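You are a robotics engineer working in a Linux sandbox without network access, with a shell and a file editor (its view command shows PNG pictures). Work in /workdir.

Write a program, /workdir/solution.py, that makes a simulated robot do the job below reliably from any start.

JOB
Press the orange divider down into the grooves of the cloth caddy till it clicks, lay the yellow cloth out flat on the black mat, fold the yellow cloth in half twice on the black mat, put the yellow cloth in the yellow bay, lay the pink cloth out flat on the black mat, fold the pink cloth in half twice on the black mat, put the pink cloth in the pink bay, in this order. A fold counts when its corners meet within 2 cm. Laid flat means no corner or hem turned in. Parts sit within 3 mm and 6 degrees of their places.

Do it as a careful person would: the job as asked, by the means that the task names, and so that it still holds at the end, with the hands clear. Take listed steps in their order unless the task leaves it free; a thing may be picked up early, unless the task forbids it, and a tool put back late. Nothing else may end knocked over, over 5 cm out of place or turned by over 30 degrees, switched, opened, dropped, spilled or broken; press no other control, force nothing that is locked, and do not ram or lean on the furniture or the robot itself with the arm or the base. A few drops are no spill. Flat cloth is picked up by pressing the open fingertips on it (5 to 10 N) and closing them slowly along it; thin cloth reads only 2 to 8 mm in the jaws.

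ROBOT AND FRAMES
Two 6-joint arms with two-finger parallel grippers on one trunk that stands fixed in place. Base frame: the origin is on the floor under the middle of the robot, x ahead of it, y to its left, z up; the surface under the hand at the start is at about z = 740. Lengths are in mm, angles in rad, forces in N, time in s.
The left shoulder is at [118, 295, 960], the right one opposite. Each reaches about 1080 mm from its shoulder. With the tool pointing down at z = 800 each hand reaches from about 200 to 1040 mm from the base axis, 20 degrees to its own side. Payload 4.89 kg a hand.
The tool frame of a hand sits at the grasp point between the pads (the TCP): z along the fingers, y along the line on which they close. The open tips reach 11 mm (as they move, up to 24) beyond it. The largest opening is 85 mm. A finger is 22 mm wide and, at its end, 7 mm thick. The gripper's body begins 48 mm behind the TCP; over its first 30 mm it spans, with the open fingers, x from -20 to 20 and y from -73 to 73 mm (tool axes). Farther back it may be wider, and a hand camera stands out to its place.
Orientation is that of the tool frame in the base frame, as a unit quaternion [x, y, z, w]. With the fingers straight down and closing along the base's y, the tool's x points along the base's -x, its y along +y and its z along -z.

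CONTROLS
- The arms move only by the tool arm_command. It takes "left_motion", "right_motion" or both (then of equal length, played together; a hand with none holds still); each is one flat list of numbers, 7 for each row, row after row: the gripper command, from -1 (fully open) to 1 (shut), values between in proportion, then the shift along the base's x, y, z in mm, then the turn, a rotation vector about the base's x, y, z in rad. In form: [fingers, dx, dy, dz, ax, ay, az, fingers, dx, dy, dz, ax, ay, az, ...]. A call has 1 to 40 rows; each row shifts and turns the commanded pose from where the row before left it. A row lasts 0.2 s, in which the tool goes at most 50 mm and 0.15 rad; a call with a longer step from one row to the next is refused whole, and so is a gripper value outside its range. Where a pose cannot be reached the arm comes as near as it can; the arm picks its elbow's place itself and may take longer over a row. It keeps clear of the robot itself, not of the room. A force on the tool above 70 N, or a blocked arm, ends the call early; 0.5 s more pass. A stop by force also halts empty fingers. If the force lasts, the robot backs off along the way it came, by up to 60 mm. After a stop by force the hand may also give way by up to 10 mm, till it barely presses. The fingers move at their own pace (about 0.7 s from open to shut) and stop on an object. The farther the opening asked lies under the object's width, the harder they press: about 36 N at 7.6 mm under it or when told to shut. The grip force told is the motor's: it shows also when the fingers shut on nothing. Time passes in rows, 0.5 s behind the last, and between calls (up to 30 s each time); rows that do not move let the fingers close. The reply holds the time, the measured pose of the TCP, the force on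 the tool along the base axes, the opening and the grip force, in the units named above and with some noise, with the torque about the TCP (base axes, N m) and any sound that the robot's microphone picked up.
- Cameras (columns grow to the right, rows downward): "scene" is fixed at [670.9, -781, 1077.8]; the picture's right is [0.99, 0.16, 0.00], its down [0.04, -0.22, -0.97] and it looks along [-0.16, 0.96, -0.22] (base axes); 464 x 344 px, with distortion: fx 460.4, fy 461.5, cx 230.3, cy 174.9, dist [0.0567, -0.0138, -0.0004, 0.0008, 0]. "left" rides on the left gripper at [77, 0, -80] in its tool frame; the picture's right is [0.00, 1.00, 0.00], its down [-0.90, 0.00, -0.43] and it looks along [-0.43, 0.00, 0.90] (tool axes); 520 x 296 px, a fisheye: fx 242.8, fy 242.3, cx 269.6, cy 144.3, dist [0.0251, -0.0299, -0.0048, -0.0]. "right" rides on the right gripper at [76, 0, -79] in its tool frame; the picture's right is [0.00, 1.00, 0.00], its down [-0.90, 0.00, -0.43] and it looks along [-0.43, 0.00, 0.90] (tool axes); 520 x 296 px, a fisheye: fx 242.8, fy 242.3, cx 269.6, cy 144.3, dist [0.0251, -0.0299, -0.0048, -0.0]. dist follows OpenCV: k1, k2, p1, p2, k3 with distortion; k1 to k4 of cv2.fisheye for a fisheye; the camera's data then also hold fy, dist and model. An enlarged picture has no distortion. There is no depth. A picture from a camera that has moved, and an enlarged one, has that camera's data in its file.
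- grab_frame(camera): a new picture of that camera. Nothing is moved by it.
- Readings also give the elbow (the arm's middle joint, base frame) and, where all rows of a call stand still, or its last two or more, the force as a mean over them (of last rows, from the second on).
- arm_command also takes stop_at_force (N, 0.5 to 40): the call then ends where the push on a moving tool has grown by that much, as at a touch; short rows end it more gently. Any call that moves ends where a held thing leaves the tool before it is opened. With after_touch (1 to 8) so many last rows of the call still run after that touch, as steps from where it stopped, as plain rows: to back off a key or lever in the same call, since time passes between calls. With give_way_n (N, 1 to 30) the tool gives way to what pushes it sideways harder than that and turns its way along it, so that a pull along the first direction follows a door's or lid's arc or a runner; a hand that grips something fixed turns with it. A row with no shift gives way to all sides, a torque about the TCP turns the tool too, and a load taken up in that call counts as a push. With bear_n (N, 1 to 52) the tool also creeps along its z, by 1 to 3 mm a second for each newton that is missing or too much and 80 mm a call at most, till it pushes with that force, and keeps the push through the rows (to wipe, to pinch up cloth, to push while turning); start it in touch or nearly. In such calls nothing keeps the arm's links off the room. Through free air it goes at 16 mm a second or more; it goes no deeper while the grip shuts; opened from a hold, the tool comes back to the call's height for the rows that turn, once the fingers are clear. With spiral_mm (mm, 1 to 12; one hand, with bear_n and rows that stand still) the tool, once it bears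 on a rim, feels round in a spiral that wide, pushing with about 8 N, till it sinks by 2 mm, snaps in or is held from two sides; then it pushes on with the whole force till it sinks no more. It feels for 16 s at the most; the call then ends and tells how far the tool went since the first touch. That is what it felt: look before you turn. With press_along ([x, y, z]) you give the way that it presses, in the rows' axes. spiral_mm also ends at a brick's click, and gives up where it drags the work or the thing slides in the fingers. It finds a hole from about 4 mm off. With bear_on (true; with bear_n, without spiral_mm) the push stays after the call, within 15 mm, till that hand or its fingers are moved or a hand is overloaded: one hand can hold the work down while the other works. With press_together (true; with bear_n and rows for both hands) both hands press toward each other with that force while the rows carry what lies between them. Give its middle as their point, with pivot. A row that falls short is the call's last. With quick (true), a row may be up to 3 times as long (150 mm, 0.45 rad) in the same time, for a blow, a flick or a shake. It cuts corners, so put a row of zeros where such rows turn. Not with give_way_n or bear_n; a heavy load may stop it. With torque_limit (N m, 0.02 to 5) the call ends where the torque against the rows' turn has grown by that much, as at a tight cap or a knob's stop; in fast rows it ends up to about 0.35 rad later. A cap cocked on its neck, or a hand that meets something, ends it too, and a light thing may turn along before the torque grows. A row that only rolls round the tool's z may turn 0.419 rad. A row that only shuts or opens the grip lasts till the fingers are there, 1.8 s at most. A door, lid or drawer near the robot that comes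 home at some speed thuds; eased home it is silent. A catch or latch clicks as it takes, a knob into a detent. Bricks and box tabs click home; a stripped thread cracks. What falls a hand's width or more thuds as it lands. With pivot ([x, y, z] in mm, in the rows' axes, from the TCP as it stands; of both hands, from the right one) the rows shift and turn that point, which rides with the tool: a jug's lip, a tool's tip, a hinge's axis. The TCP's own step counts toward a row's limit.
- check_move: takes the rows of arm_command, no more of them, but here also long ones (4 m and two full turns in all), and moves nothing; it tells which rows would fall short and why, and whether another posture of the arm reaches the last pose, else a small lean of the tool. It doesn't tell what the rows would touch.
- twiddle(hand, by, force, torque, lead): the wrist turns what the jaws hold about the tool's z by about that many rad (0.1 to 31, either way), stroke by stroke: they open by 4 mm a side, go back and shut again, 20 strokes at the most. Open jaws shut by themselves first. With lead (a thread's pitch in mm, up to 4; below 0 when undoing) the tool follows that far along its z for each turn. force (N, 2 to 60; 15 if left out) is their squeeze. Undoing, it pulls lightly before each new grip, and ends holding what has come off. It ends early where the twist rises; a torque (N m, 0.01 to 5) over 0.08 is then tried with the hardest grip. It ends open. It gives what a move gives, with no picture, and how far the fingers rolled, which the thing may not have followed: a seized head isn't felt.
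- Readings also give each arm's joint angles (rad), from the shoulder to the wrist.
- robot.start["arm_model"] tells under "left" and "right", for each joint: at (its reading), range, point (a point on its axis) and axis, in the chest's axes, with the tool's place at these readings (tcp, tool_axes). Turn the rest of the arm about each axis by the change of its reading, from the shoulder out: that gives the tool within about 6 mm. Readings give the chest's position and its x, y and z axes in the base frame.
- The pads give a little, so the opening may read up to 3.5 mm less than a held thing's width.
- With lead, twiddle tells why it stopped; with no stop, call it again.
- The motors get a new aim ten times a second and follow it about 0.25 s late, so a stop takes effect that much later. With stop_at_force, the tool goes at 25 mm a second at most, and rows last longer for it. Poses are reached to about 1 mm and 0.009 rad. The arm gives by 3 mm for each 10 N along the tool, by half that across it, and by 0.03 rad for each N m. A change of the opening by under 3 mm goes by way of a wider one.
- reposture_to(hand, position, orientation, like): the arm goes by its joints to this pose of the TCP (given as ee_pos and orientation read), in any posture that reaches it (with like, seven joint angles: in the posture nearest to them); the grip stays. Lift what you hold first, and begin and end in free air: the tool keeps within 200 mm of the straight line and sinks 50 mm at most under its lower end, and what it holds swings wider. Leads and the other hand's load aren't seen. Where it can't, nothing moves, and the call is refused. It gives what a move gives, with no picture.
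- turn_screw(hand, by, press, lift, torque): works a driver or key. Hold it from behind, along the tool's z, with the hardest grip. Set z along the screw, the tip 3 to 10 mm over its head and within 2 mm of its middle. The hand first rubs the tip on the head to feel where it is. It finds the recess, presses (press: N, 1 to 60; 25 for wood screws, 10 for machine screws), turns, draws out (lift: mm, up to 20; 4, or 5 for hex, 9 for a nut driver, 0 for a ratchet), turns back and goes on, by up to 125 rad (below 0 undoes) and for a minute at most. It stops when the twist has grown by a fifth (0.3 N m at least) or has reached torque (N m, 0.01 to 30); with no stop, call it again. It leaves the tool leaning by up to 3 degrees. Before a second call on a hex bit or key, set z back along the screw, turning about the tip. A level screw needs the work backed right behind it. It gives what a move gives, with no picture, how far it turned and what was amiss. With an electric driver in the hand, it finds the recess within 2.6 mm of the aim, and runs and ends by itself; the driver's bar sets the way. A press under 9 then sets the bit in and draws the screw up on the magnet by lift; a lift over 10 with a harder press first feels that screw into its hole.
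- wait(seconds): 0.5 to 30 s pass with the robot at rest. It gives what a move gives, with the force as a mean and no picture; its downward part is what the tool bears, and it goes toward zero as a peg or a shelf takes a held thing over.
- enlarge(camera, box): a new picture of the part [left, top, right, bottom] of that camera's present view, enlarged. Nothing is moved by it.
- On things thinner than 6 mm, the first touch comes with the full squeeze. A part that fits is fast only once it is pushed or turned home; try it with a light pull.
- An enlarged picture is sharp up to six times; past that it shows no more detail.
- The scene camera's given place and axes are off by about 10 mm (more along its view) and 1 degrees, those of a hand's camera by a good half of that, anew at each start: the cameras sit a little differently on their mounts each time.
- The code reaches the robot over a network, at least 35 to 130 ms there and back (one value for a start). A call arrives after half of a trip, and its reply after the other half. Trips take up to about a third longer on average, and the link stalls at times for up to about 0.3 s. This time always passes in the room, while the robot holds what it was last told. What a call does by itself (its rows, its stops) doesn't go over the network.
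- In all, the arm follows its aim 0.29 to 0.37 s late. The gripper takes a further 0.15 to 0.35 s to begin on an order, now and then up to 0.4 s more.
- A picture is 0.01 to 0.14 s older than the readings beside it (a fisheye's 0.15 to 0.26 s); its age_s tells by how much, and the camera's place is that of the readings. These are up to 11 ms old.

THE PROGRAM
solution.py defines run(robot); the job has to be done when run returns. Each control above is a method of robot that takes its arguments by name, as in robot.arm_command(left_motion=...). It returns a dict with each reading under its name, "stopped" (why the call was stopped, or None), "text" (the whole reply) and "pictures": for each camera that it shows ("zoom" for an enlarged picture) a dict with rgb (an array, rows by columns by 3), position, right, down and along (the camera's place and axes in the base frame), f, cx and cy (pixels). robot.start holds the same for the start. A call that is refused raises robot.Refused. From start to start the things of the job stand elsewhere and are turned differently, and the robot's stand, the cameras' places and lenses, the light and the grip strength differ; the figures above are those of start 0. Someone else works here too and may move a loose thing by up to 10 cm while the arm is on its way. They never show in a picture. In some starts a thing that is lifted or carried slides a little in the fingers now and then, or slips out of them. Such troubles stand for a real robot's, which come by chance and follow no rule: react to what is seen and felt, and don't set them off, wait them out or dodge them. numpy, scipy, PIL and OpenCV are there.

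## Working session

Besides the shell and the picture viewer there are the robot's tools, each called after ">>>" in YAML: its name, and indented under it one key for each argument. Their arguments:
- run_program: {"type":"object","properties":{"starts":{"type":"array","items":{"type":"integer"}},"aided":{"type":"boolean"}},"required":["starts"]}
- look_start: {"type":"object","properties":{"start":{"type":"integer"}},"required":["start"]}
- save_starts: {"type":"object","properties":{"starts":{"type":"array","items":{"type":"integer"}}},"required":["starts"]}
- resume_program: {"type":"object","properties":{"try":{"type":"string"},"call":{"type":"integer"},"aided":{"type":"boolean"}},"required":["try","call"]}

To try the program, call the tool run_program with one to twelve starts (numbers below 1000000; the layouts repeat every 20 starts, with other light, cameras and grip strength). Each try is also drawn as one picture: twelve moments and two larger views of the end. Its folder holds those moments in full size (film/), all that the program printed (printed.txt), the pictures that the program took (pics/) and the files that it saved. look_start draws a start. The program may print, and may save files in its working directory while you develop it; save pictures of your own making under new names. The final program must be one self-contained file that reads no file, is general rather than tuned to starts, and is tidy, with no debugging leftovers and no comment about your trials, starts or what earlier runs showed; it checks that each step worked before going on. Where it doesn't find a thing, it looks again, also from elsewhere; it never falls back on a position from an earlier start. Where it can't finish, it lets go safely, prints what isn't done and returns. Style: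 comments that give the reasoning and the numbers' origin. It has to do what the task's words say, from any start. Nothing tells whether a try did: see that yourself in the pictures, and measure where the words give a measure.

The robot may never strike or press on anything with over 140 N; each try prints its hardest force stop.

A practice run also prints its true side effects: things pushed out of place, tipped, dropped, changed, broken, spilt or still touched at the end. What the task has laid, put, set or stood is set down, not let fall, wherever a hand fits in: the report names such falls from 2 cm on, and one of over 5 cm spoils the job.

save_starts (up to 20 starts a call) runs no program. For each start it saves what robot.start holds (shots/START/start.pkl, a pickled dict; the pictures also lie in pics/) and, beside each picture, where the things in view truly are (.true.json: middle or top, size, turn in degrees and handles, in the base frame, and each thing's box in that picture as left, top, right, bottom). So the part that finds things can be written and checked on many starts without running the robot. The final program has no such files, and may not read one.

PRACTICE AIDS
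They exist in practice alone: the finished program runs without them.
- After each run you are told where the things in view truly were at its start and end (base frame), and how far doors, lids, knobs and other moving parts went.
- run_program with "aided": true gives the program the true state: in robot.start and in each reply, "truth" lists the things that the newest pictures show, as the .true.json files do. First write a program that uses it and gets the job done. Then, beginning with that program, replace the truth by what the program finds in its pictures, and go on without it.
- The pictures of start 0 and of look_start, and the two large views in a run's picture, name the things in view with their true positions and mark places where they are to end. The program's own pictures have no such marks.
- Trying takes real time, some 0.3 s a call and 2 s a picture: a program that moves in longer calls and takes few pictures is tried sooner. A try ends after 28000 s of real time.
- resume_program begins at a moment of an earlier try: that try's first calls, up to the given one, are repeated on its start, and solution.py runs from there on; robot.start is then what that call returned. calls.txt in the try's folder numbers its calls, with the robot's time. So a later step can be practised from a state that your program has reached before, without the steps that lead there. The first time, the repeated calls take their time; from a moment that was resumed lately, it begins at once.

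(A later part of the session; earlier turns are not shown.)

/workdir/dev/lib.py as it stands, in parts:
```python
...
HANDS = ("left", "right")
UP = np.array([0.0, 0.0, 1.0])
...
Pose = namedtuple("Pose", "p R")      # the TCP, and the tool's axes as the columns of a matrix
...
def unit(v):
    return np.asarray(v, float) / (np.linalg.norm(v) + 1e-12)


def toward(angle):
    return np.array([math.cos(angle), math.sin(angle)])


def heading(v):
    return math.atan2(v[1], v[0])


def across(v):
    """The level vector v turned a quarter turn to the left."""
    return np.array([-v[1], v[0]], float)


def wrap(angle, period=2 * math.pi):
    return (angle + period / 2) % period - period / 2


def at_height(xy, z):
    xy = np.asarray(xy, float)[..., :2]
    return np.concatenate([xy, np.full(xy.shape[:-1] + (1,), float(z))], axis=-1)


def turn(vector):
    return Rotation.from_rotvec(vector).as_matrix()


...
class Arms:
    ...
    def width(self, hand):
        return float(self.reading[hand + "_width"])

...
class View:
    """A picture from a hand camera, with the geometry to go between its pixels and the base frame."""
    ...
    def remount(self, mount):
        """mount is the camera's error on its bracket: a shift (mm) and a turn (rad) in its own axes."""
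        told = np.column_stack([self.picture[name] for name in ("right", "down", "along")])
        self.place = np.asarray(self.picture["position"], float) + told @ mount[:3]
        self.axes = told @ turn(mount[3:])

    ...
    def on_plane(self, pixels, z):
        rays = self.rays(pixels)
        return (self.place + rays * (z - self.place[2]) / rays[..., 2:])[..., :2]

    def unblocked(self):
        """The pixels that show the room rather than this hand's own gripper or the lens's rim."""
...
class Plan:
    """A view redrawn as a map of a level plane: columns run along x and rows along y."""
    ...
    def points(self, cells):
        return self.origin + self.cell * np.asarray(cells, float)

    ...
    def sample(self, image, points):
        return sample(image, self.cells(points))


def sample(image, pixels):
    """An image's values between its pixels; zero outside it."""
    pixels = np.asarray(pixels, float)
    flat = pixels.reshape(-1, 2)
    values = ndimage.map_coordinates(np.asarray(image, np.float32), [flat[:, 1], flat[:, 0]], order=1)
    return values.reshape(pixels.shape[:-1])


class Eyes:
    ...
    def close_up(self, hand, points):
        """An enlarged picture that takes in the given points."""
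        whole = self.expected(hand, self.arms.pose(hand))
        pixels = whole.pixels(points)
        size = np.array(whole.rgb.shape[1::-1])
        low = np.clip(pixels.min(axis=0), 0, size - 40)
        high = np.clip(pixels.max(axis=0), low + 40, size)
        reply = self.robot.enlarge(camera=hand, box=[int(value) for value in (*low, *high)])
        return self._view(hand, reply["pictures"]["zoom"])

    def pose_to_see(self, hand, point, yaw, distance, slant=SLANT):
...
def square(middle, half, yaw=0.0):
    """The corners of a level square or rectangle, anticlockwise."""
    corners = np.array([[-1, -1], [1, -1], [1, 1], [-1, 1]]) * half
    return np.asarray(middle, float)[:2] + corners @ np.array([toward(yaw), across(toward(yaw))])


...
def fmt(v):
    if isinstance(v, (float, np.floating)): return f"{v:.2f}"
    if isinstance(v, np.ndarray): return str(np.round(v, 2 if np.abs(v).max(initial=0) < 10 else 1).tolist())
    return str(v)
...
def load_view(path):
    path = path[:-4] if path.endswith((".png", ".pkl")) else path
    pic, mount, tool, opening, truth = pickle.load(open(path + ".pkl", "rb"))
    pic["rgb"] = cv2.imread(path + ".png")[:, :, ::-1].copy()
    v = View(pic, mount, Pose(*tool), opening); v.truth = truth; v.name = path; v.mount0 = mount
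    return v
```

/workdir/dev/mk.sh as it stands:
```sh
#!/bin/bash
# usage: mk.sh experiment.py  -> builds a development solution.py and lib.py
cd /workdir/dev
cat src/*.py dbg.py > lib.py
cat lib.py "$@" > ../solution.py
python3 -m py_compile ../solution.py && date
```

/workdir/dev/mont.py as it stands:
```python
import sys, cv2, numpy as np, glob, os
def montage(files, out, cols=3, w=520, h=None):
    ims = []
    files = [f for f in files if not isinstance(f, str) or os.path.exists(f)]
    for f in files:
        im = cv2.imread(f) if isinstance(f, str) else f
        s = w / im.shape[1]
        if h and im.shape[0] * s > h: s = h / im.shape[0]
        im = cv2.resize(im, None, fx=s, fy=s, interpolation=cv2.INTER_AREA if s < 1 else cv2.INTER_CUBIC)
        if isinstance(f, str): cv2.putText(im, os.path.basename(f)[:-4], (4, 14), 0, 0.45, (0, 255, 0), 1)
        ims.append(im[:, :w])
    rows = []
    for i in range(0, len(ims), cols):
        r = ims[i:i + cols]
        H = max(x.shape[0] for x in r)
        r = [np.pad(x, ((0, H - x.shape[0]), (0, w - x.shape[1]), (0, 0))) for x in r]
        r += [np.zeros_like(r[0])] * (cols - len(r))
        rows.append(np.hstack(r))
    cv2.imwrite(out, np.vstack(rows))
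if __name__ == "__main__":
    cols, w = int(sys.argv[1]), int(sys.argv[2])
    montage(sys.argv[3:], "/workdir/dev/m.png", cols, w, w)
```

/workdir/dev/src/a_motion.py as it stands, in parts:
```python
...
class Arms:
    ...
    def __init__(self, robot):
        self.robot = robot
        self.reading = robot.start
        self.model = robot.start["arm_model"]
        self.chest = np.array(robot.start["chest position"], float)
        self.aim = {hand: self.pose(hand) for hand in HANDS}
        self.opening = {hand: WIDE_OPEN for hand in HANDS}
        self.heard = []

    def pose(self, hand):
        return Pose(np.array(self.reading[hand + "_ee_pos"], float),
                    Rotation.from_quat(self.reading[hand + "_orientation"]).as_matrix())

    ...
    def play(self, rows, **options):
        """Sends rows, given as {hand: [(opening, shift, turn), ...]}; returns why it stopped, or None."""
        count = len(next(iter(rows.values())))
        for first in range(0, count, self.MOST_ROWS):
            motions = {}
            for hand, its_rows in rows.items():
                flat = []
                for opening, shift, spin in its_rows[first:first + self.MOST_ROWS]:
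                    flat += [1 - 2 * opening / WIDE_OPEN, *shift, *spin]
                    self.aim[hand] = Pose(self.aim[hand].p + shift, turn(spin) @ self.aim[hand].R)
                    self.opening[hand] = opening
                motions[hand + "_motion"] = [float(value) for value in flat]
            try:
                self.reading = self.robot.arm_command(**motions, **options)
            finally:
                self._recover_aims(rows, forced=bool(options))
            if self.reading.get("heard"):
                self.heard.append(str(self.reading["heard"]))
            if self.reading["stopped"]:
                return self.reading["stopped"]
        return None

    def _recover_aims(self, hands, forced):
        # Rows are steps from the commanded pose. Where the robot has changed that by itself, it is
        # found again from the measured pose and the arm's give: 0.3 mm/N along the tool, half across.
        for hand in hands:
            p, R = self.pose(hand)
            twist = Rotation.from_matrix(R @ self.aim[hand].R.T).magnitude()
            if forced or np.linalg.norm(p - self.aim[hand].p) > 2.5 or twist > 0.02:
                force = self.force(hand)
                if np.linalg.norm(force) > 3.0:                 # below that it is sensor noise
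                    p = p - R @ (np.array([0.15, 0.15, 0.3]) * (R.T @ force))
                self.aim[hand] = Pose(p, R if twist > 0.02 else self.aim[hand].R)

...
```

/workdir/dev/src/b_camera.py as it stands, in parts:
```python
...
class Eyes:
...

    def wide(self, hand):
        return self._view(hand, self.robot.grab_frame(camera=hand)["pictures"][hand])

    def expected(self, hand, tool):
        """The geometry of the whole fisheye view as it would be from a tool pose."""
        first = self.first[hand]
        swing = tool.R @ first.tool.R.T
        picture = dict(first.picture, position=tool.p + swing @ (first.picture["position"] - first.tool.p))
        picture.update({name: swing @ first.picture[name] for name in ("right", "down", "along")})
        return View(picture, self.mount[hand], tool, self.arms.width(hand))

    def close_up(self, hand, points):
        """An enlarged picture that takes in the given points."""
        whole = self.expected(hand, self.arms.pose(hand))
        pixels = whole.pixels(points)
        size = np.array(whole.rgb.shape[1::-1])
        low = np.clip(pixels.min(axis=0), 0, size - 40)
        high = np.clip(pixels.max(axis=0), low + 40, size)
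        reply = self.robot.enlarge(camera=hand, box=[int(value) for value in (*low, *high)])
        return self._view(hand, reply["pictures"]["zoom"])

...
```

>>> run_program:
  starts: [1,3,11,19]
  aided: true

```text
start 1: the program ran to its end; ended at 40 s after 29 calls; force stops 0; side effects: none; picture: runs/006_start1/film.png
truly, at the start (base frame, mm): handled divider middle [673.0, -190.0, 788.0], turned 20.0 degrees; yellow cloth middle [630.0, 671.0, 755.0], its own corners [[554.0, 775.0, 747.0], [554.0, 568.0, 744.0], [705.0, 582.0, 741.0], [712.0, 776.0, 741.0]], 36% lying open; black mat top [730.0, 330.0, 740.0], turned 90.0 degrees; yellow bay top [828.0, 0.0, 744.0], turned 90.0 degrees; pink cloth middle [831.0, 671.0, 754.0], its own corners [[723.0, 769.0, 743.0], [744.0, 578.0, 741.0], [887.0, 573.0, 741.0], [900.0, 764.0, 741.0]], 37% lying open; pink bay top [632.0, 0.0, 744.0], turned 90.0 degrees; cloth caddy middle [730.0, 0.0, 760.0], turned -90.0 degrees; divider stand middle [673.0, -190.0, 751.0], turned 20.0 degrees; silicone spacer middle [380.0, -305.0, 749.0], turned -90.0 degrees
truly, at the end (base frame, mm): handled divider middle [673.0, -190.0, 788.0], turned 20.0 degrees; yellow cloth middle [630.0, 671.0, 755.0], its own corners [[554.0, 775.0, 747.0], [554.0, 568.0, 744.0], [705.0, 582.0, 741.0], [712.0, 776.0, 741.0]], 36% lying open; black mat top [730.0, 330.0, 740.0], turned 90.0 degrees; yellow bay top [828.0, 0.0, 744.0], turned 90.0 degrees; pink cloth middle [831.0, 671.0, 754.0], its own corners [[723.0, 769.0, 743.0], [744.0, 578.0, 741.0], [887.0, 573.0, 741.0], [900.0, 764.0, 741.0]], 37% lying open; pink bay top [632.0, 0.0, 744.0], turned 90.0 degrees; divider stand middle [673.0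, -190.0, 751.0], turned 20.0 degrees; cloth caddy middle [730.0, 0.0, 760.0], turned -90.0 degrees; carriage plate middle [540.0, -370.0, 762.0], turned -90.0 degrees; silicone spacer middle [380.0, -305.0, 749.0], turned -90.0 degrees; silicone spacer middle [392.0, -355.0, 749.0], turned -90.0 degrees; silicone spacer middle [380.0, -405.0, 749.0], turned -90.0 degrees; silicone spacer middle [392.0, -455.0, 749.0], turned -90.0 degrees; leaflet middle [789.0, -560.0, 873.0], turned -90.0 degrees

start 3: the program ran to its end; ended at 40 s after 29 calls; force stops 0; side effects: none; picture: runs/006_start3/film.png
truly, at the start (base frame, mm): handled divider middle [780.0, -194.0, 788.0], turned 11.0 degrees; yellow cloth middle [630.0, 671.0, 755.0], its own corners [[554.0, 775.0, 747.0], [553.0, 568.0, 744.0], [705.0, 582.0, 741.0], [712.0, 776.0, 741.0]], 36% lying open; black mat top [730.0, 330.0, 740.0], turned 90.0 degrees; yellow bay top [828.0, 0.0, 744.0], turned 90.0 degrees; pink cloth middle [831.0, 671.0, 754.0], its own corners [[723.0, 769.0, 743.0], [744.0, 579.0, 741.0], [886.0, 574.0, 741.0], [900.0, 764.0, 741.0]], 37% lying open; pink bay top [632.0, 0.0, 744.0], turned 90.0 degrees; cloth caddy middle [730.0, 0.0, 760.0], turned -90.0 degrees; divider stand middle [780.0, -194.0, 751.0], turned 11.0 degrees
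truly, at the end (base frame, mm): handled divider middle [780.0, -194.0, 788.0], turned 11.0 degrees; yellow cloth middle [630.0, 671.0, 755.0], its own corners [[554.0, 775.0, 747.0], [553.0, 568.0, 744.0], [705.0, 582.0, 741.0], [712.0, 776.0, 741.0]], 36% lying open; black mat top [730.0, 330.0, 740.0], turned 90.0 degrees; yellow bay top [828.0, 0.0, 744.0], turned 90.0 degrees; pink cloth middle [831.0, 671.0, 754.0], its own corners [[723.0, 769.0, 743.0], [744.0, 579.0, 741.0], [886.0, 574.0, 741.0], [900.0, 764.0, 741.0]], 37% lying open; pink bay top [632.0, 0.0, 744.0], turned 90.0 degrees; divider stand middle [780.0, -194.0, 751.0], turned 11.0 degrees; cloth caddy middle [730.0, 0.0, 760.0], turned -90.0 degrees; carriage plate middle [540.0, -370.0, 762.0], turned -90.0 degrees; carriage rest middle [540.0, -370.0, 747.0], turned -90.0 degrees; leaflet middle [789.0, -560.0, 873.0], turned -90.0 degrees

start 11: the program ran to its end; ended at 41 s after 29 calls; force stops 0; side effects: none; picture: runs/006_start11/film.png
truly, at the start (base frame, mm): handled divider middle [750.0, -177.0, 788.0], turned -26.0 degrees; yellow cloth middle [630.0, 671.0, 755.0], its own corners [[554.0, 775.0, 747.0], [554.0, 568.0, 744.0], [705.0, 582.0, 741.0], [712.0, 776.0, 741.0]], 36% lying open; black mat top [730.0, 330.0, 740.0], turned 90.0 degrees; yellow bay top [828.0, 0.0, 744.0], turned 90.0 degrees; pink cloth middle [831.0, 671.0, 754.0], its own corners [[723.0, 769.0, 743.0], [744.0, 578.0, 741.0], [887.0, 573.0, 741.0], [900.0, 764.0, 741.0]], 37% lying open; pink bay top [632.0, 0.0, 744.0], turned 90.0 degrees; cloth caddy middle [730.0, 0.0, 760.0], turned -90.0 degrees; divider stand middle [750.0, -177.0, 751.0], turned -26.0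 degrees
truly, at the end (base frame, mm): handled divider middle [750.0, -177.0, 788.0], turned -26.0 degrees; yellow cloth middle [630.0, 671.0, 755.0], its own corners [[554.0, 775.0, 747.0], [554.0, 568.0, 744.0], [705.0, 582.0, 741.0], [712.0, 776.0, 741.0]], 36% lying open; black mat top [730.0, 330.0, 740.0], turned 90.0 degrees; yellow bay top [828.0, 0.0, 744.0], turned 90.0 degrees; pink cloth middle [831.0, 671.0, 754.0], its own corners [[723.0, 769.0, 743.0], [744.0, 578.0, 741.0], [887.0, 573.0, 741.0], [900.0, 764.0, 741.0]], 37% lying open; pink bay top [632.0, 0.0, 744.0], turned 90.0 degrees; divider stand middle [750.0, -177.0, 751.0], turned -26.0 degrees; cloth caddy middle [730.0, 0.0, 760.0], turned -90.0 degrees; carriage plate middle [540.0, -370.0, 762.0], turned -90.0 degrees; leaflet middle [789.0, -560.0, 873.0], turned -90.0 degrees

start 19: the program ran to its end; ended at 40 s after 29 calls; force stops 0; side effects: none; picture: runs/006_start19/film.png
truly, at the start (base frame, mm): handled divider middle [669.0, -146.0, 788.0], turned -7.0 degrees; yellow cloth middle [630.0, 671.0, 755.0], its own corners [[554.0, 775.0, 747.0], [554.0, 568.0, 744.0], [705.0, 582.0, 741.0], [712.0, 776.0, 741.0]], 36% lying open; black mat top [730.0, 330.0, 740.0], turned 90.0 degrees; yellow bay top [828.0, 0.0, 744.0], turned 90.0 degrees; pink cloth middle [831.0, 671.0, 754.0], its own corners [[723.0, 769.0, 743.0], [744.0, 578.0, 741.0], [887.0, 573.0, 741.0], [900.0, 764.0, 741.0]], 37% lying open; pink bay top [632.0, 0.0, 744.0], turned 90.0 degrees
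truly, at the end (base frame, mm): handled divider middle [669.0, -146.0, 788.0], turned -7.0 degrees; yellow cloth middle [630.0, 671.0, 755.0], its own corners [[554.0, 775.0, 747.0], [554.0, 568.0, 744.0], [705.0, 582.0, 741.0], [712.0, 776.0, 741.0]], 36% lying open; black mat top [730.0, 330.0, 740.0], turned 90.0 degrees; yellow bay top [828.0, 0.0, 744.0], turned 90.0 degrees; pink cloth middle [831.0, 671.0, 754.0], its own corners [[723.0, 769.0, 743.0], [744.0, 578.0, 741.0], [887.0, 573.0, 741.0], [900.0, 764.0, 741.0]], 37% lying open; pink bay top [632.0, 0.0, 744.0], turned 90.0 degrees; divider stand middle [669.0, -146.0, 751.0], turned -7.0 degrees; cloth caddy middle [730.0, 0.0, 760.0], turned -90.0 degrees; carriage plate middle [540.0, -370.0, 762.0], turned -90.0 degrees; silicone spacer middle [380.0, -305.0, 749.0], turned -90.0 degrees; silicone spacer middle [392.0, -355.0, 749.0], turned -90.0 degrees
```

```bash
cd /workdir/dev; grep slack ../runs/006_start3/log.txt | tr '\n' ' '; python3 mont.py 5 300 ../runs/006_start3/v/0{03,04,05,06,07,08,09,10,11,12,13,14,15}*.png ../runs/006_start19/v/0{03,04,05,09,12,14,15}*.png
```

```text
slack 107.39 slack 141.04 slack 117.06 slack 414.23 slack 59.62 slack 110.98 slack 67.28 slack 84.84 slack 87.78 slack 99.43 slack 174.25 
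```

View /workdir/dev/m.png

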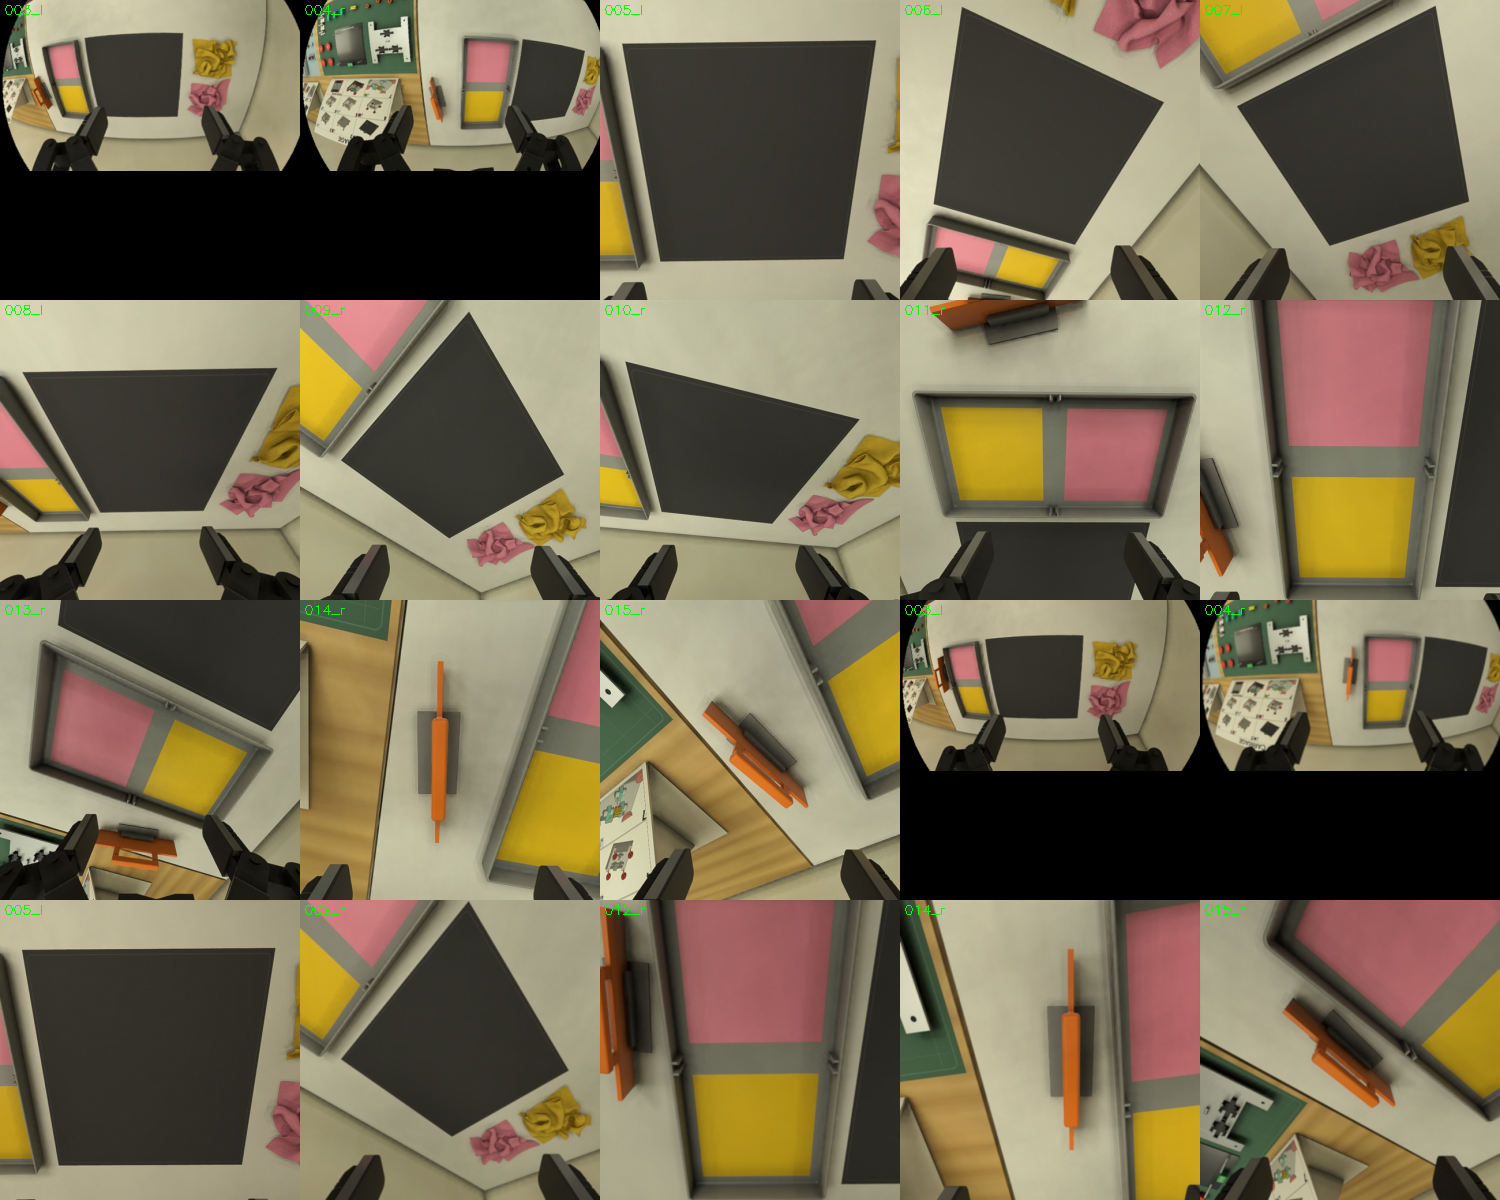

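```bash
cd /workdir/dev && cat > t1.py <<'EOF'
from lib import *
import json
v=load_view('../runs/006_start3/v/015_r'); print(v.truth['leaflet'])
def stats(hsv, m):
    x=hsv[m]; h=(x[:,0]+90)%360-90
    return "h %4.0f %4.0f s %.2f %.2f v %.2f %.2f"%(*np.percentile(h,[3,97]),*np.percentile(x[:,1],[3,97]),*np.percentile(x[:,2],[3,97]))
for s in range(0,20,2):
    d=pickle.load(open(f'../shots/{s}/start.pkl','rb'))
    for h in HANDS:
        v=View(d['pictures'][h],np.zeros(6),Pose(np.array(d[h+'_ee_pos']),Rotation.from_quat(d[h+'_orientation']).as_matrix()),85)
        p=Plan(v,740,(450,300),60,4); white=np.median(p.rgb[p.seen],0)
        out=f"{s} {h[0]} {white}"
        for n,c,z,half in ((("Yc",(630,670),755,40),("Pc",(820,670),755,40),("mat",(650,330),740,90)) if h=="left" else (("Yb",(828,0),744,40),("Pb",(632,0),744,40),("wood",(700,-290),740,12))):
            p=Plan(v,z,c,half,2); hsv=cv2.cvtColor((p.rgb/white).astype(np.float32),cv2.COLOR_RGB2HSV)
            if p.seen.sum()>10: out+=f" |{n} "+stats(hsv,p.seen)
        print(out)
EOF
python3 t1.py
```

```text
{'name': 'leaflet', 'centre': [789.0, -560.0, 873.0], 'size': [420.0, 193.0, 265.0], 'yaw': -90.0, 'tilt': 0, 'foot_top_z': [740.0, 1005.0]}
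0 l [211. 206. 176.] |Yc h   44   46 s 0.71 0.93 v 0.45 0.83 |mat h  -83  260 s 0.01 0.05 v 0.28 0.30
0 r [210. 197. 165.] |Yb h   48   50 s 0.81 0.83 v 1.21 1.21 |Pb h  -22  -20 s 0.36 0.38 v 1.19 1.21 |wood h   36   39 s 0.47 0.50 v 1.03 1.09
2 l [177. 170. 143.] |Yc h   44   47 s 0.68 0.98 v 0.47 1.07 |mat h  -87  268 s 0.01 0.05 v 0.31 0.34
2 r [157. 148. 121.] |Pb h  -23  -21 s 0.37 0.39 v 1.33 1.36
4 l [199. 189. 158.] |Yc h   42   47 s 0.68 1.00 v 0.38 1.03 |mat h  -85  269 s 0.01 0.04 v 0.30 0.33
4 r [196. 190. 159.] |Pb h  -25  -23 s 0.34 0.36 v 1.21 1.24 |wood h   36   37 s 0.47 0.50 v 1.05 1.08
6 l [189. 178. 148.] |Yc h   41   47 s 0.71 1.00 v 0.35 0.95 |mat h  -83  265 s 0.01 0.04 v 0.28 0.30
6 r [179. 168. 141.] |Pb h  -21  -19 s 0.39 0.40 v 1.19 1.25
8 l [195. 186. 159.] |Yc h   43   47 s 0.71 0.96 v 0.45 0.94 |mat h  -89  263 s 0.01 0.05 v 0.28 0.30
8 r [189. 176. 146.] |Yb h   48   48 s 0.82 0.84 v 1.07 1.14 |Pb h  -21  -19 s 0.39 0.40 v 1.12 1.18 |wood h   33   38 s 0.47 0.57 v 1.00 1.10
10 l [187. 181. 152.] |Yc h   43   46 s 0.70 0.99 v 0.42 0.82 |mat h  -79  257 s 0.01 0.05 v 0.28 0.30
10 r [186. 166. 133.] |Pb h  -21  -19 s 0.40 0.41 v 1.11 1.18 |wood h   35   38 s 0.43 0.52 v 0.99 1.10
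12 l [255. 254. 217.] |Yc h   42   45 s 0.70 0.93 v 0.47 0.95 |mat h  -63   21 s 0.01 0.05 v 0.31 0.32
12 r [240. 235. 200.] |Pb h  -25  -22 s 0.34 0.36 v 1.05 1.06 |wood h   36   38 s 0.45 0.50 v 0.90 0.95
14 l [199. 183. 159.] |mat h  -82  267 s 0.01 0.04 v 0.27 0.29
14 r [166. 163. 145.] |Pb h  -22  -20 s 0.39 0.40 v 1.16 1.20 |wood h   37   38 s 0.46 0.51 v 0.97 1.07
16 l [192. 189. 165.] |Yc h   45   48 s 0.70 0.90 v 0.51 0.92 |mat h  172  257 s 0.02 0.06 v 0.29 0.32
16 r [217. 213. 183.] |Pb h  -25  -22 s 0.33 0.36 v 1.17 1.18 |wood h   36   38 s 0.45 0.50 v 1.02 1.11
18 l [197. 191. 159.] |mat h  -89  258 s 0.00 0.04 v 0.28 0.30
18 r [197. 184. 152.] |Pb h  -22  -20 s 0.38 0.39 v 1.21 1.27 |wood h   36   38 s 0.46 0.50 v 1.07 1.13
```

```bash
cd /workdir/dev && python3 - <<'EOF'
s=open('src/b_camera.py').read()
s=s.replace('''        size = np.array(whole.rgb.shape[1::-1])
        low = np.clip(pixels.min(axis=0), 0, size - 40)
        high = np.clip(pixels.max(axis=0), low + 40, size)
        reply = self.robot.enlarge(camera=hand, box=[int(value) for value in (*low, *high)])
''','''        size = np.array(whole.rgb.shape[1::-1])
        # The enlarged picture is square and takes its scale from the box's width.
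        side = np.minimum(max(np.ptp(pixels, axis=0).max(), 80), size)
        low = np.clip((pixels.min(axis=0) + pixels.max(axis=0) - side) / 2, 0, size - side)
        reply = self.robot.enlarge(camera=hand, box=[int(value) for value in (*low, *(low + side))])
''')
open('src/b_camera.py','w').write(s)
EOF
cat > src/c_survey.py <<'EOF'


# ----------------------------------------------------------------------------------------------
# Colours, the mat and the caddy
# ----------------------------------------------------------------------------------------------

TABLE_GUESS = 740.0     # from the task's words; the calibration measures it
# Hue (degrees), how far it may stray, and least saturation, once the table is made neutral grey.
# Bare wood has nearly the hue of the yellow, but a saturation of only 0.5.
COLOURS = {"yellow": (46, 12, 0.55), "pink": (-18, 20, 0.22), "orange": (20, 11, 0.6)}
Rectangle = namedtuple("Rectangle", "middle half yaw")


def neutral_colour(view):
    """The camera's colour cast. Most of what lies before the robot is white, grey or black."""
    plan = Plan(view, TABLE_GUESS, view.tool.p, 350, 5)
    rgb = plan.rgb[plan.seen].astype(float)
    rgb = rgb[(rgb.max(axis=1) < 250) & (rgb.min(axis=1) > 25)]
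    return np.median(rgb / rgb.mean(axis=1, keepdims=True), axis=0)


def balanced(rgb, neutral):
    return cv2.GaussianBlur((rgb / neutral).astype(np.float32), (0, 0), 0.6)


def colour_mask(rgb, neutral, colour):
    middle, stray, least = COLOURS[colour]
    hue, saturation, value = cv2.split(cv2.cvtColor(balanced(rgb, neutral), cv2.COLOR_RGB2HSV))
    return (np.abs(wrap(hue - middle, 360)) < stray) & (saturation > least) & (value > 20)


def colourfulness(rgb, neutral):
    return np.ptp(balanced(rgb, neutral), axis=2)


def blobs(mask, least):
    """The connected parts of a mask that have at least so many pixels, the largest first."""
    count, labels, stats, _ = cv2.connectedComponentsWithStats(mask.astype(np.uint8))
    sizes = stats[:, cv2.CC_STAT_AREA]
    return [labels == n for n in sorted(range(1, count), key=lambda n: -sizes[n]) if sizes[n] >= least]


def box_round(plan, mask):
    """The smallest rectangle round a mask, and the share of it that the mask fills."""
    middle, size, degrees = cv2.minAreaRect(np.argwhere(mask)[:, ::-1].astype(np.float32))
    size = np.array(size) + 1
    return Rectangle(plan.points(middle), size * plan.cell / 2, math.radians(degrees)), mask.sum() / size.prod()


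def whole_table(view, z=TABLE_GUESS):
    return Plan(view, z, view.tool.p[:2] + [150, 0], 650, 3.0)


def spot_mat(view, neutral):
    """The black mat, roughly: a dark grey rectangle with room for a spread cloth."""
    plan = whole_table(view)
    _, saturation, value = cv2.split(cv2.cvtColor(balanced(plan.rgb, neutral), cv2.COLOR_RGB2HSV))
    dark = plan.seen & (saturation < 0.2) & (value < 0.5 * np.percentile(value[plan.seen], 75))
    # Opening cuts off the narrow shadows that may join it.
    for blob in blobs(cv2.morphologyEx(dark.astype(np.uint8), cv2.MORPH_OPEN, np.ones((15, 15))), 9000):
        box, fill = box_round(plan, blob)
        if fill > 0.85 and 160 < box.half.min() and box.half.max() < 260:
            return box
    return None


def spot_bays(view, neutral):
    """The two bay floors, roughly: evenly coloured squares side by side, unlike the wrinkled cloths."""
    plan = whole_table(view)
    value = balanced(plan.rgb, neutral).max(axis=2)
    found = {"yellow": [], "pink": []}
    for colour, floors in found.items():
        for blob in blobs(colour_mask(plan.rgb, neutral, colour) & plan.seen, 1500):
            box, fill = box_round(plan, blob)
            inner = value[ndimage.binary_erosion(blob, iterations=4)]
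            if fill > 0.88 and 55 < box.half.min() and box.half.max() < 100 and inner.std() < 0.08 * inner.mean():
                floors.append(box)
    for yellow, pink in itertools.product(found["yellow"], found["pink"]):
        if abs(np.linalg.norm(yellow.middle - pink.middle) - 2 * Caddy.BAY_OFFSET) < 30:
            return Caddy((yellow.middle + pink.middle) / 2, heading(yellow.middle - pink.middle))
    return None


class Caddy:
    """Where the caddy stands. Its axis points from the pink bay to the yellow one; the grooves lie across its middle."""

    HALF = np.array([198.0, 99.0])      # outside, along and across the axis
    FLOOR, RIM = 4.0, 40.0              # heights over the table
    BAY_OFFSET, PATCH_HALF = 98.0, 78.0     # from the middle to each bay's middle; half a coloured patch

    def __init__(self, middle, yaw):
        self.middle, self.yaw = np.asarray(middle, float), yaw

    def outward(self, colour):
        return toward(self.yaw) * (1 if colour == "yellow" else -1)

    def bay(self, colour):
        return self.middle + self.BAY_OFFSET * self.outward(colour)


def edge_pixels(view, image, box, z, search):
    """For each side of a level rectangle, the pixels near it where the image rises most going inward."""
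    corners, free = square(*box), view.unblocked()
    offsets = np.arange(-search, search + 0.01, 0.25)
    sides = []
    for start, end in zip(corners, np.roll(corners, -1, axis=0)):
        inward = across(unit(end - start))
        stations = start + np.linspace(0.08, 0.92, 30)[:, None] * (end - start)
        scans = view.pixels(at_height(stations[:, None] + offsets[:, None] * inward, z))
        rise = ndimage.gaussian_filter1d(sample(image, scans), 4, axis=1, order=1, mode="nearest")
        good = (sample(free, scans).min(axis=1) > 0.99) & (rise.max(axis=1) > 1.0)
        sides.append(scans[np.arange(len(scans)), rise.argmax(axis=1)][good])
    return sides


def edge_errors(view, sides, box, z):
    """How far those pixels, laid on the plane, miss the rectangle's sides, in mm."""
    corners = square(*box)
    return np.concatenate([(view.on_plane(pixels, z) - start) @ across(unit(end - start))
                           for pixels, start, end in zip(sides, corners, np.roll(corners, -1, axis=0))])


def calibrate(views, mat):
    """Finds each camera's error on its bracket, the mat and the table's height, all at once.

    views is {hand: [view of the bare mat, ...]}. Only the right errors make the mat's edges fall
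    in the same place from every side. Also returns the share of edge points that fit within 1 mm."""
    def unpack(values):
        mounts = {hand: values[6 * n + 6:6 * n + 12] for n, hand in enumerate(views)}
        return mounts, Rectangle(values[:2], values[2:4], values[4]), values[5]

    def remounted(mounts):
        for hand in views:
            for view in views[hand]:
                view.remount(mounts[hand])
                yield view

    def errors(values, edges):
        mounts, box, z = unpack(values)
        return np.concatenate([edge_errors(view, sides, box, z) for view, sides in zip(remounted(mounts), edges)])

    values = np.concatenate([mat.middle, mat.half, [mat.yaw, TABLE_GUESS], np.zeros(6 * len(views))])
    for search in (22.0, 5.0):      # first as wide as the cameras may be off, then narrowly
        mounts, box, z = unpack(values)
        edges = [edge_pixels(view, -view.rgb.mean(axis=2), box, z, search) for view in remounted(mounts)]
        fit = least_squares(errors, values, args=(edges,), loss="soft_l1", f_scale=0.5, x_scale="jac", max_nfev=40)
        values = fit.x
    return (*unpack(values), np.mean(np.abs(fit.fun) < 1.0))


def measure_caddy(view, neutral, caddy, table):
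    """The caddy's exact place from the edges of its two floor patches, or None if they are not there."""
    def patches(values):
        placed = Caddy(values[:2], values[2])
        return [Rectangle(placed.middle + values[3] * placed.outward(colour), values[4], placed.yaw)
                for colour in ("yellow", "pink")]

    def errors(values, edges):
        return np.concatenate([edge_errors(view, sides, box, z) for sides, box in zip(edges, patches(values))])

    z, image = table + Caddy.FLOOR, colourfulness(view.rgb, neutral)
    values = np.array([*caddy.middle, caddy.yaw, Caddy.BAY_OFFSET, Caddy.PATCH_HALF])
    for search in (18.0, 4.0):
        edges = [edge_pixels(view, image, box, z, search) for box in patches(values)]
        if sum(len(pixels) for sides in edges for pixels in sides) < 150:
            return None
        fit = least_squares(errors, values, args=(edges,), loss="soft_l1", f_scale=0.3, x_scale="jac")
        values = fit.x
    log("caddy", values, np.mean(np.abs(fit.fun) < 1.0), np.median(np.abs(fit.fun)))
    return Caddy(values[:2], values[2]) if np.mean(np.abs(fit.fun) < 1.0) > 0.8 else None
EOF
./mk.sh e4.py >/dev/null; cat > t2.py <<'EOF'
from lib import *
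import lib, glob
lib.log=lambda *a: print(" ".join(fmt(v) for v in a))
log=lib.log
ALL=[]
for s in (1,3,11,19):
    V={int(f.split('/')[-1][:3]):load_view(f) for f in glob.glob(f'../runs/006_start{s}/v/*.pkl')}
    nl,nr=neutral_colour(V[3]),neutral_colour(V[4])
    mat=spot_mat(V[3],nl); cad=spot_bays(V[4],nr)
    log(s,nl,nr,*mat,cad.middle,cad.yaw)
    t=time.time()
    m,box,z,q=calibrate({"left":[V[i] for i in (5,6,7,8)],"right":[V[9],V[10]]},mat)
    log("  ",m["left"][:3],m["left"][3:]*57.3,m["right"][:3],m["right"][3:]*57.3,*box,z,q,time.time()-t)
    for i in (11,13,14,15): V[i].remount(m["right"])
    for i in (11,13): measure_caddy(V[i],nr,cad,z)
    ALL.append((V[14],V[15],nr,z))
# divider dimensions
dirs=np.array([toward(a) for a in np.linspace(0,2*np.pi,72,endpoint=False)])
def model(d):
    L,t,h,l,w,H,r=d
    P=list(itertools.product((-L,L),(-t,t),(0,h)))
    P+=list(itertools.product((-l+r,l-r),(-w+r,w-r),(H,H-14)))+list(itertools.product((-l,l),(-w+r,w-r),(H-r,H-14+r)))+list(itertools.product((-l+r,l-r),(-w,w),(H-r,H-14+r)))
    return np.array(P)
S=[]
for a,b,n,z in ALL:
    S.append([(np.argwhere(blobs(colour_mask(v.rgb,n,"orange"),50)[0])[:,::-1]@dirs.T).max(0) for v in (a,b)])
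def err(x):
    M=model(x[:7]); out=[]
    for k,(a,b,n,z) in enumerate(ALL):
        q=x[7+3*k:10+3*k]; P=M@turn(q[2]*UP).T+[q[0],q[1],744]
        for v,s in zip((a,b),S[k]): out.append((v.pixels(P)@dirs.T).max(0)-s)
    return np.concatenate(out)
x0=[94,2.5,48,50,7,89,2]
for a,b,n,z in ALL: T=a.truth['handled divider']; x0+=[*T['centre'][:2],math.radians(T['yaw'])]
f=least_squares(err,x0); log(f.x[:7],f.x[7:]-x0[7:],f.fun.std())
v=ALL[1][1]; hsv=cv2.cvtColor(balanced(v.rgb,ALL[1][2]),cv2.COLOR_RGB2HSV); m=ndimage.binary_erosion(blobs(colour_mask(v.rgb,ALL[1][2],"orange"),50)[0],iterations=2); print(np.percentile(hsv[m],[1,50,99],axis=0))
EOF
python3 t2.py
```

```text
1 [1.12, 1.04, 0.84] [1.08, 1.04, 0.87] [727.3, 326.2] [195.0, 195.0] 0.00 [730.8, -4.1] 0.00
   [2.25, -2.65, -6.68] [-0.31, -0.35, 0.6] [1.17, -0.33, -3.88] [0.54, -0.31, 0.84] [731.1, 328.1] [199.7, 199.6] -0.01 738.03 0.97 1.20
caddy [732.0, -2.9, -0.0, 100.0, 79.9] 1.00 0.02
caddy [728.5, 0.0, -0.0, 99.8, 79.8] 1.00 0.01
3 [1.07, 1.04, 0.88] [1.06, 1.05, 0.89] [724.7, 329.6] [197.3, 197.9] 0.01 [726.4, -1.5] -0.01
   [1.48, -0.29, -5.69] [-0.22, 0.02, 0.45] [-5.3, 2.1, -11.0] [0.55, 0.62, -0.65] [728.7, 331.6] [202.8, 202.8] 0.00 734.82 0.96 0.82
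caddy [729.4, -2.9, 0.0, 102.6, 82.0] 1.00 0.24
caddy [730.8, 3.7, 0.0, 102.9, 82.3] 1.00 0.02
11 [1.07, 1.03, 0.9] [1.09, 1.02, 0.89] [722.5, 330.9] [200.8, 188.8] 1.56 [726.9, -0.9] -0.01
   [-2.03, -9.5, 5.0] [-0.3, -0.1, -0.22] [-1.03, -0.54, 5.79] [0.48, 0.02, -0.31] [731.0, 329.3] [201.6, 201.3] 1.57 733.97 0.86 1.05
caddy [729.5, -3.0, -0.0, 101.7, 81.3] 1.00 0.04
caddy [730.6, -0.6, -0.0, 101.9, 81.5] 1.00 0.26
19 [1.09, 1.04, 0.87] [1.08, 1.05, 0.88] [724.1, 327.8] [187.2, 198.1] 0.01 [724.6, 6.9] 0.02
   [5.73, -6.5, -4.23] [-0.14, -0.48, 0.62] [5.98, 0.62, 3.76] [-0.17, -1.58, 0.58] [731.5, 330.4] [201.3, 201.4] -0.01 737.00 0.86 0.88
caddy [728.0, -0.3, -0.0, 101.4, 81.1] 1.00 0.28
caddy [732.2, -0.9, -0.0, 101.7, 81.4] 0.84 0.48
[88.9, 0.2, 55.1, 43.8, -0.7, 76.7, -7.0] [-2.2, -3.0, 0.0, -4.6, -0.4, 0.0, 12.7, -7.4, -0.0, -1.1, 2.2, -0.0] 11.23
[[ 19.31067265   0.61168662  68.03309464]
 [ 22.18007851   0.75968665 139.94316101]
 [ 25.96410484   0.85826897 210.38781067]]
```

```bash
cd /workdir/dev && python3 - <<'EOF'
s=open('src/b_camera.py').read()
s=s.replace('''    def wide(self, hand):
''','''    def wide(self, hand):
        self.arms.settle()
''').replace('''        whole = self.expected(hand, self.arms.pose(hand))
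''','''        self.arms.settle()
        whole = self.expected(hand, self.arms.pose(hand))
''')
open('src/b_camera.py','w').write(s)
s=open('src/a_motion.py').read()
s=s.replace('''        self.heard = []
''','''        self.heard = []
        self.at_rest = True
''').replace('''            try:
                self.reading = self.robot.arm_command(**motions, **options)
            finally:
                self._recover_aims(rows, forced=bool(options))
            if self.reading.get("heard"):
                self.heard.append(str(self.reading["heard"]))
''','''            self.at_rest = False
            try:
                self._keep(self.robot.arm_command(**motions, **options))
            finally:
                self._recover_aims(rows, forced=bool(options))
''').replace('''    def _recover_aims(self''','''    def settle(self):
        """Waits out the arm's lag and a picture's age, so that the next picture matches the readings."""
        if not self.at_rest:
            self._keep(self.robot.wait(seconds=0.6))
            self.at_rest = True

    def _keep(self, reading):
        self.reading = reading
        if reading.get("heard"):
            self.heard.append(str(reading["heard"]))

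    def _recover_aims(self''')
open('src/a_motion.py','w').write(s)
s=open('src/c_survey.py').read()
s=s.replace('"orange": (20, 11, 0.6)','"orange": (21, 8, 0.5)').replace("98.0, 78.0 ","100.0, 80.0 ")
open('src/c_survey.py','w').write(s)
EOF
./mk.sh e4.py; sed -i 's/(1,3,11,19)/(3,11,19)/; s/006_start/007_start/' t2.py
```

```text
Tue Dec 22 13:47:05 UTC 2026
```

>>> run_program:
  starts: [3,11,19]
  aided: true

```text
start 3: the program ran to its end; ended at 56 s after 41 calls; force stops 0; side effects: none; picture: runs/007_start3/film.png
truly, at the start (base frame, mm): handled divider middle [780.0, -194.0, 788.0], turned 11.0 degrees; yellow cloth middle [630.0, 671.0, 755.0], its own corners [[554.0, 775.0, 747.0], [553.0, 568.0, 744.0], [705.0, 582.0, 741.0], [712.0, 776.0, 741.0]], 36% lying open; black mat top [730.0, 330.0, 740.0], turned 90.0 degrees; yellow bay top [828.0, 0.0, 744.0], turned 90.0 degrees; pink cloth middle [831.0, 671.0, 754.0], its own corners [[723.0, 769.0, 743.0], [744.0, 579.0, 741.0], [886.0, 574.0, 741.0], [900.0, 764.0, 741.0]], 37% lying open; pink bay top [632.0, 0.0, 744.0], turned 90.0 degrees; cloth caddy middle [730.0, 0.0, 760.0], turned -90.0 degrees; divider stand middle [780.0, -194.0, 751.0], turned 11.0 degrees
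truly, at the end (base frame, mm): handled divider middle [780.0, -194.0, 788.0], turned 11.0 degrees; yellow cloth middle [630.0, 671.0, 755.0], its own corners [[554.0, 775.0, 747.0], [553.0, 568.0, 744.0], [705.0, 582.0, 741.0], [712.0, 776.0, 741.0]], 36% lying open; black mat top [730.0, 330.0, 740.0], turned 90.0 degrees; yellow bay top [828.0, 0.0, 744.0], turned 90.0 degrees; pink cloth middle [831.0, 671.0, 754.0], its own corners [[723.0, 769.0, 743.0], [744.0, 579.0, 741.0], [886.0, 574.0, 741.0], [900.0, 764.0, 741.0]], 37% lying open; pink bay top [632.0, 0.0, 744.0], turned 90.0 degrees; divider stand middle [780.0, -194.0, 751.0], turned 11.0 degrees; cloth caddy middle [730.0, 0.0, 760.0], turned -90.0 degrees; carriage plate middle [540.0, -370.0, 762.0], turned -90.0 degrees; carriage rest middle [540.0, -370.0, 747.0], turned -90.0 degrees; leaflet middle [789.0, -560.0, 873.0], turned -90.0 degrees

start 11: the program ran to its end; ended at 55 s after 41 calls; force stops 0; side effects: none; picture: runs/007_start11/film.png
truly, at the start (base frame, mm): handled divider middle [750.0, -177.0, 788.0], turned -26.0 degrees; yellow cloth middle [630.0, 671.0, 755.0], its own corners [[554.0, 775.0, 747.0], [554.0, 568.0, 744.0], [705.0, 582.0, 741.0], [712.0, 776.0, 741.0]], 36% lying open; black mat top [730.0, 330.0, 740.0], turned 90.0 degrees; yellow bay top [828.0, 0.0, 744.0], turned 90.0 degrees; pink cloth middle [831.0, 671.0, 754.0], its own corners [[723.0, 769.0, 743.0], [744.0, 578.0, 741.0], [887.0, 573.0, 741.0], [900.0, 764.0, 741.0]], 37% lying open; pink bay top [632.0, 0.0, 744.0], turned 90.0 degrees; cloth caddy middle [730.0, 0.0, 760.0], turned -90.0 degrees; divider stand middle [750.0, -177.0, 751.0], turned -26.0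 degrees
truly, at the end (base frame, mm): handled divider middle [750.0, -177.0, 788.0], turned -26.0 degrees; yellow cloth middle [630.0, 671.0, 755.0], its own corners [[554.0, 775.0, 747.0], [554.0, 568.0, 744.0], [705.0, 582.0, 741.0], [712.0, 776.0, 741.0]], 36% lying open; black mat top [730.0, 330.0, 740.0], turned 90.0 degrees; yellow bay top [828.0, 0.0, 744.0], turned 90.0 degrees; pink cloth middle [831.0, 671.0, 754.0], its own corners [[723.0, 769.0, 743.0], [744.0, 578.0, 741.0], [887.0, 573.0, 741.0], [900.0, 764.0, 741.0]], 37% lying open; pink bay top [632.0, 0.0, 744.0], turned 90.0 degrees; divider stand middle [750.0, -177.0, 751.0], turned -26.0 degrees; cloth caddy middle [730.0, 0.0, 760.0], turned -90.0 degrees; carriage plate middle [540.0, -370.0, 762.0], turned -90.0 degrees; leaflet middle [789.0, -560.0, 873.0], turned -90.0 degrees

start 19: the program ran to its end; ended at 54 s after 41 calls; force stops 0; side effects: none; picture: runs/007_start19/film.png
truly, at the start (base frame, mm): handled divider middle [669.0, -146.0, 788.0], turned -7.0 degrees; yellow cloth middle [630.0, 671.0, 755.0], its own corners [[554.0, 775.0, 747.0], [554.0, 568.0, 744.0], [705.0, 582.0, 741.0], [712.0, 776.0, 741.0]], 36% lying open; black mat top [730.0, 330.0, 740.0], turned 90.0 degrees; yellow bay top [828.0, 0.0, 744.0], turned 90.0 degrees; pink cloth middle [831.0, 671.0, 754.0], its own corners [[723.0, 769.0, 743.0], [744.0, 578.0, 741.0], [887.0, 573.0, 741.0], [900.0, 764.0, 741.0]], 37% lying open; pink bay top [632.0, 0.0, 744.0], turned 90.0 degrees
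truly, at the end (base frame, mm): handled divider middle [669.0, -146.0, 788.0], turned -7.0 degrees; yellow cloth middle [630.0, 671.0, 755.0], its own corners [[554.0, 775.0, 747.0], [554.0, 568.0, 744.0], [705.0, 582.0, 741.0], [712.0, 776.0, 741.0]], 36% lying open; black mat top [730.0, 330.0, 740.0], turned 90.0 degrees; yellow bay top [828.0, 0.0, 744.0], turned 90.0 degrees; pink cloth middle [831.0, 671.0, 754.0], its own corners [[723.0, 769.0, 743.0], [744.0, 578.0, 741.0], [887.0, 573.0, 741.0], [900.0, 764.0, 741.0]], 37% lying open; pink bay top [632.0, 0.0, 744.0], turned 90.0 degrees; divider stand middle [669.0, -146.0, 751.0], turned -7.0 degrees; cloth caddy middle [730.0, 0.0, 760.0], turned -90.0 degrees; carriage plate middle [540.0, -370.0, 762.0], turned -90.0 degrees; silicone spacer middle [380.0, -305.0, 749.0], turned -90.0 degrees; silicone spacer middle [392.0, -355.0, 749.0], turned -90.0 degrees
```

```bash
cd /workdir/dev && python3 t2.py
```

```text
3 [1.07, 1.04, 0.88] [1.06, 1.05, 0.89] [724.5, 329.9] [197.4, 197.8] 0.01 [724.7, 0.3] -0.01
   [2.8, 3.02, -4.63] [-0.06, -0.16, 0.72] [-2.89, 2.69, -8.58] [0.32, 0.4, -0.43] [728.6, 332.2] [200.6, 200.6] -0.00 739.80 0.97 0.36
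caddy [728.7, -0.4, -0.0, 100.6, 80.5] 1.00 0.19
caddy [732.2, 2.8, -0.0, 100.8, 80.6] 1.00 0.01
11 [1.07, 1.03, 0.9] [1.09, 1.02, 0.89] [721.6, 330.3] [201.0, 189.0] 1.57 [725.9, -0.9] -0.01
   [-0.47, -6.91, 4.13] [-0.16, -0.24, -0.27] [-2.45, -2.48, 4.98] [0.03, 0.16, -0.16] [731.1, 329.4] [201.0, 201.0] 1.57 736.52 0.97 0.58
caddy [729.6, -1.6, -0.0, 101.0, 80.8] 1.00 0.02
caddy [729.7, -0.7, -0.0, 101.2, 81.0] 1.00 0.22
19 [1.09, 1.04, 0.87] [1.08, 1.05, 0.88] [724.8, 327.8] [187.5, 196.5] -0.00 [724.1, 7.2] 0.02
   [5.33, -4.24, -4.36] [0.01, -0.42, 0.6] [3.26, 0.84, 4.47] [-0.32, -1.25, 0.7] [731.3, 330.4] [200.3, 200.2] -0.01 739.91 0.99 0.45
caddy [727.9, 1.1, -0.0, 100.4, 80.3] 1.00 0.20
caddy [731.6, -1.9, -0.0, 100.5, 80.5] 0.99 0.41
[92.3, 1.0, 54.2, 53.7, 6.6, 92.4, 8.3] [-1.41, 2.57, -0.0, -1.19, 0.59, 0.0, 1.36, 0.57, -0.01] 2.22
[[ 18.62216866   0.5564572   39.60144081]
 [ 21.51779938   0.74221623 119.2897644 ]
 [ 25.35311764   0.86683393 198.18720795]]
```

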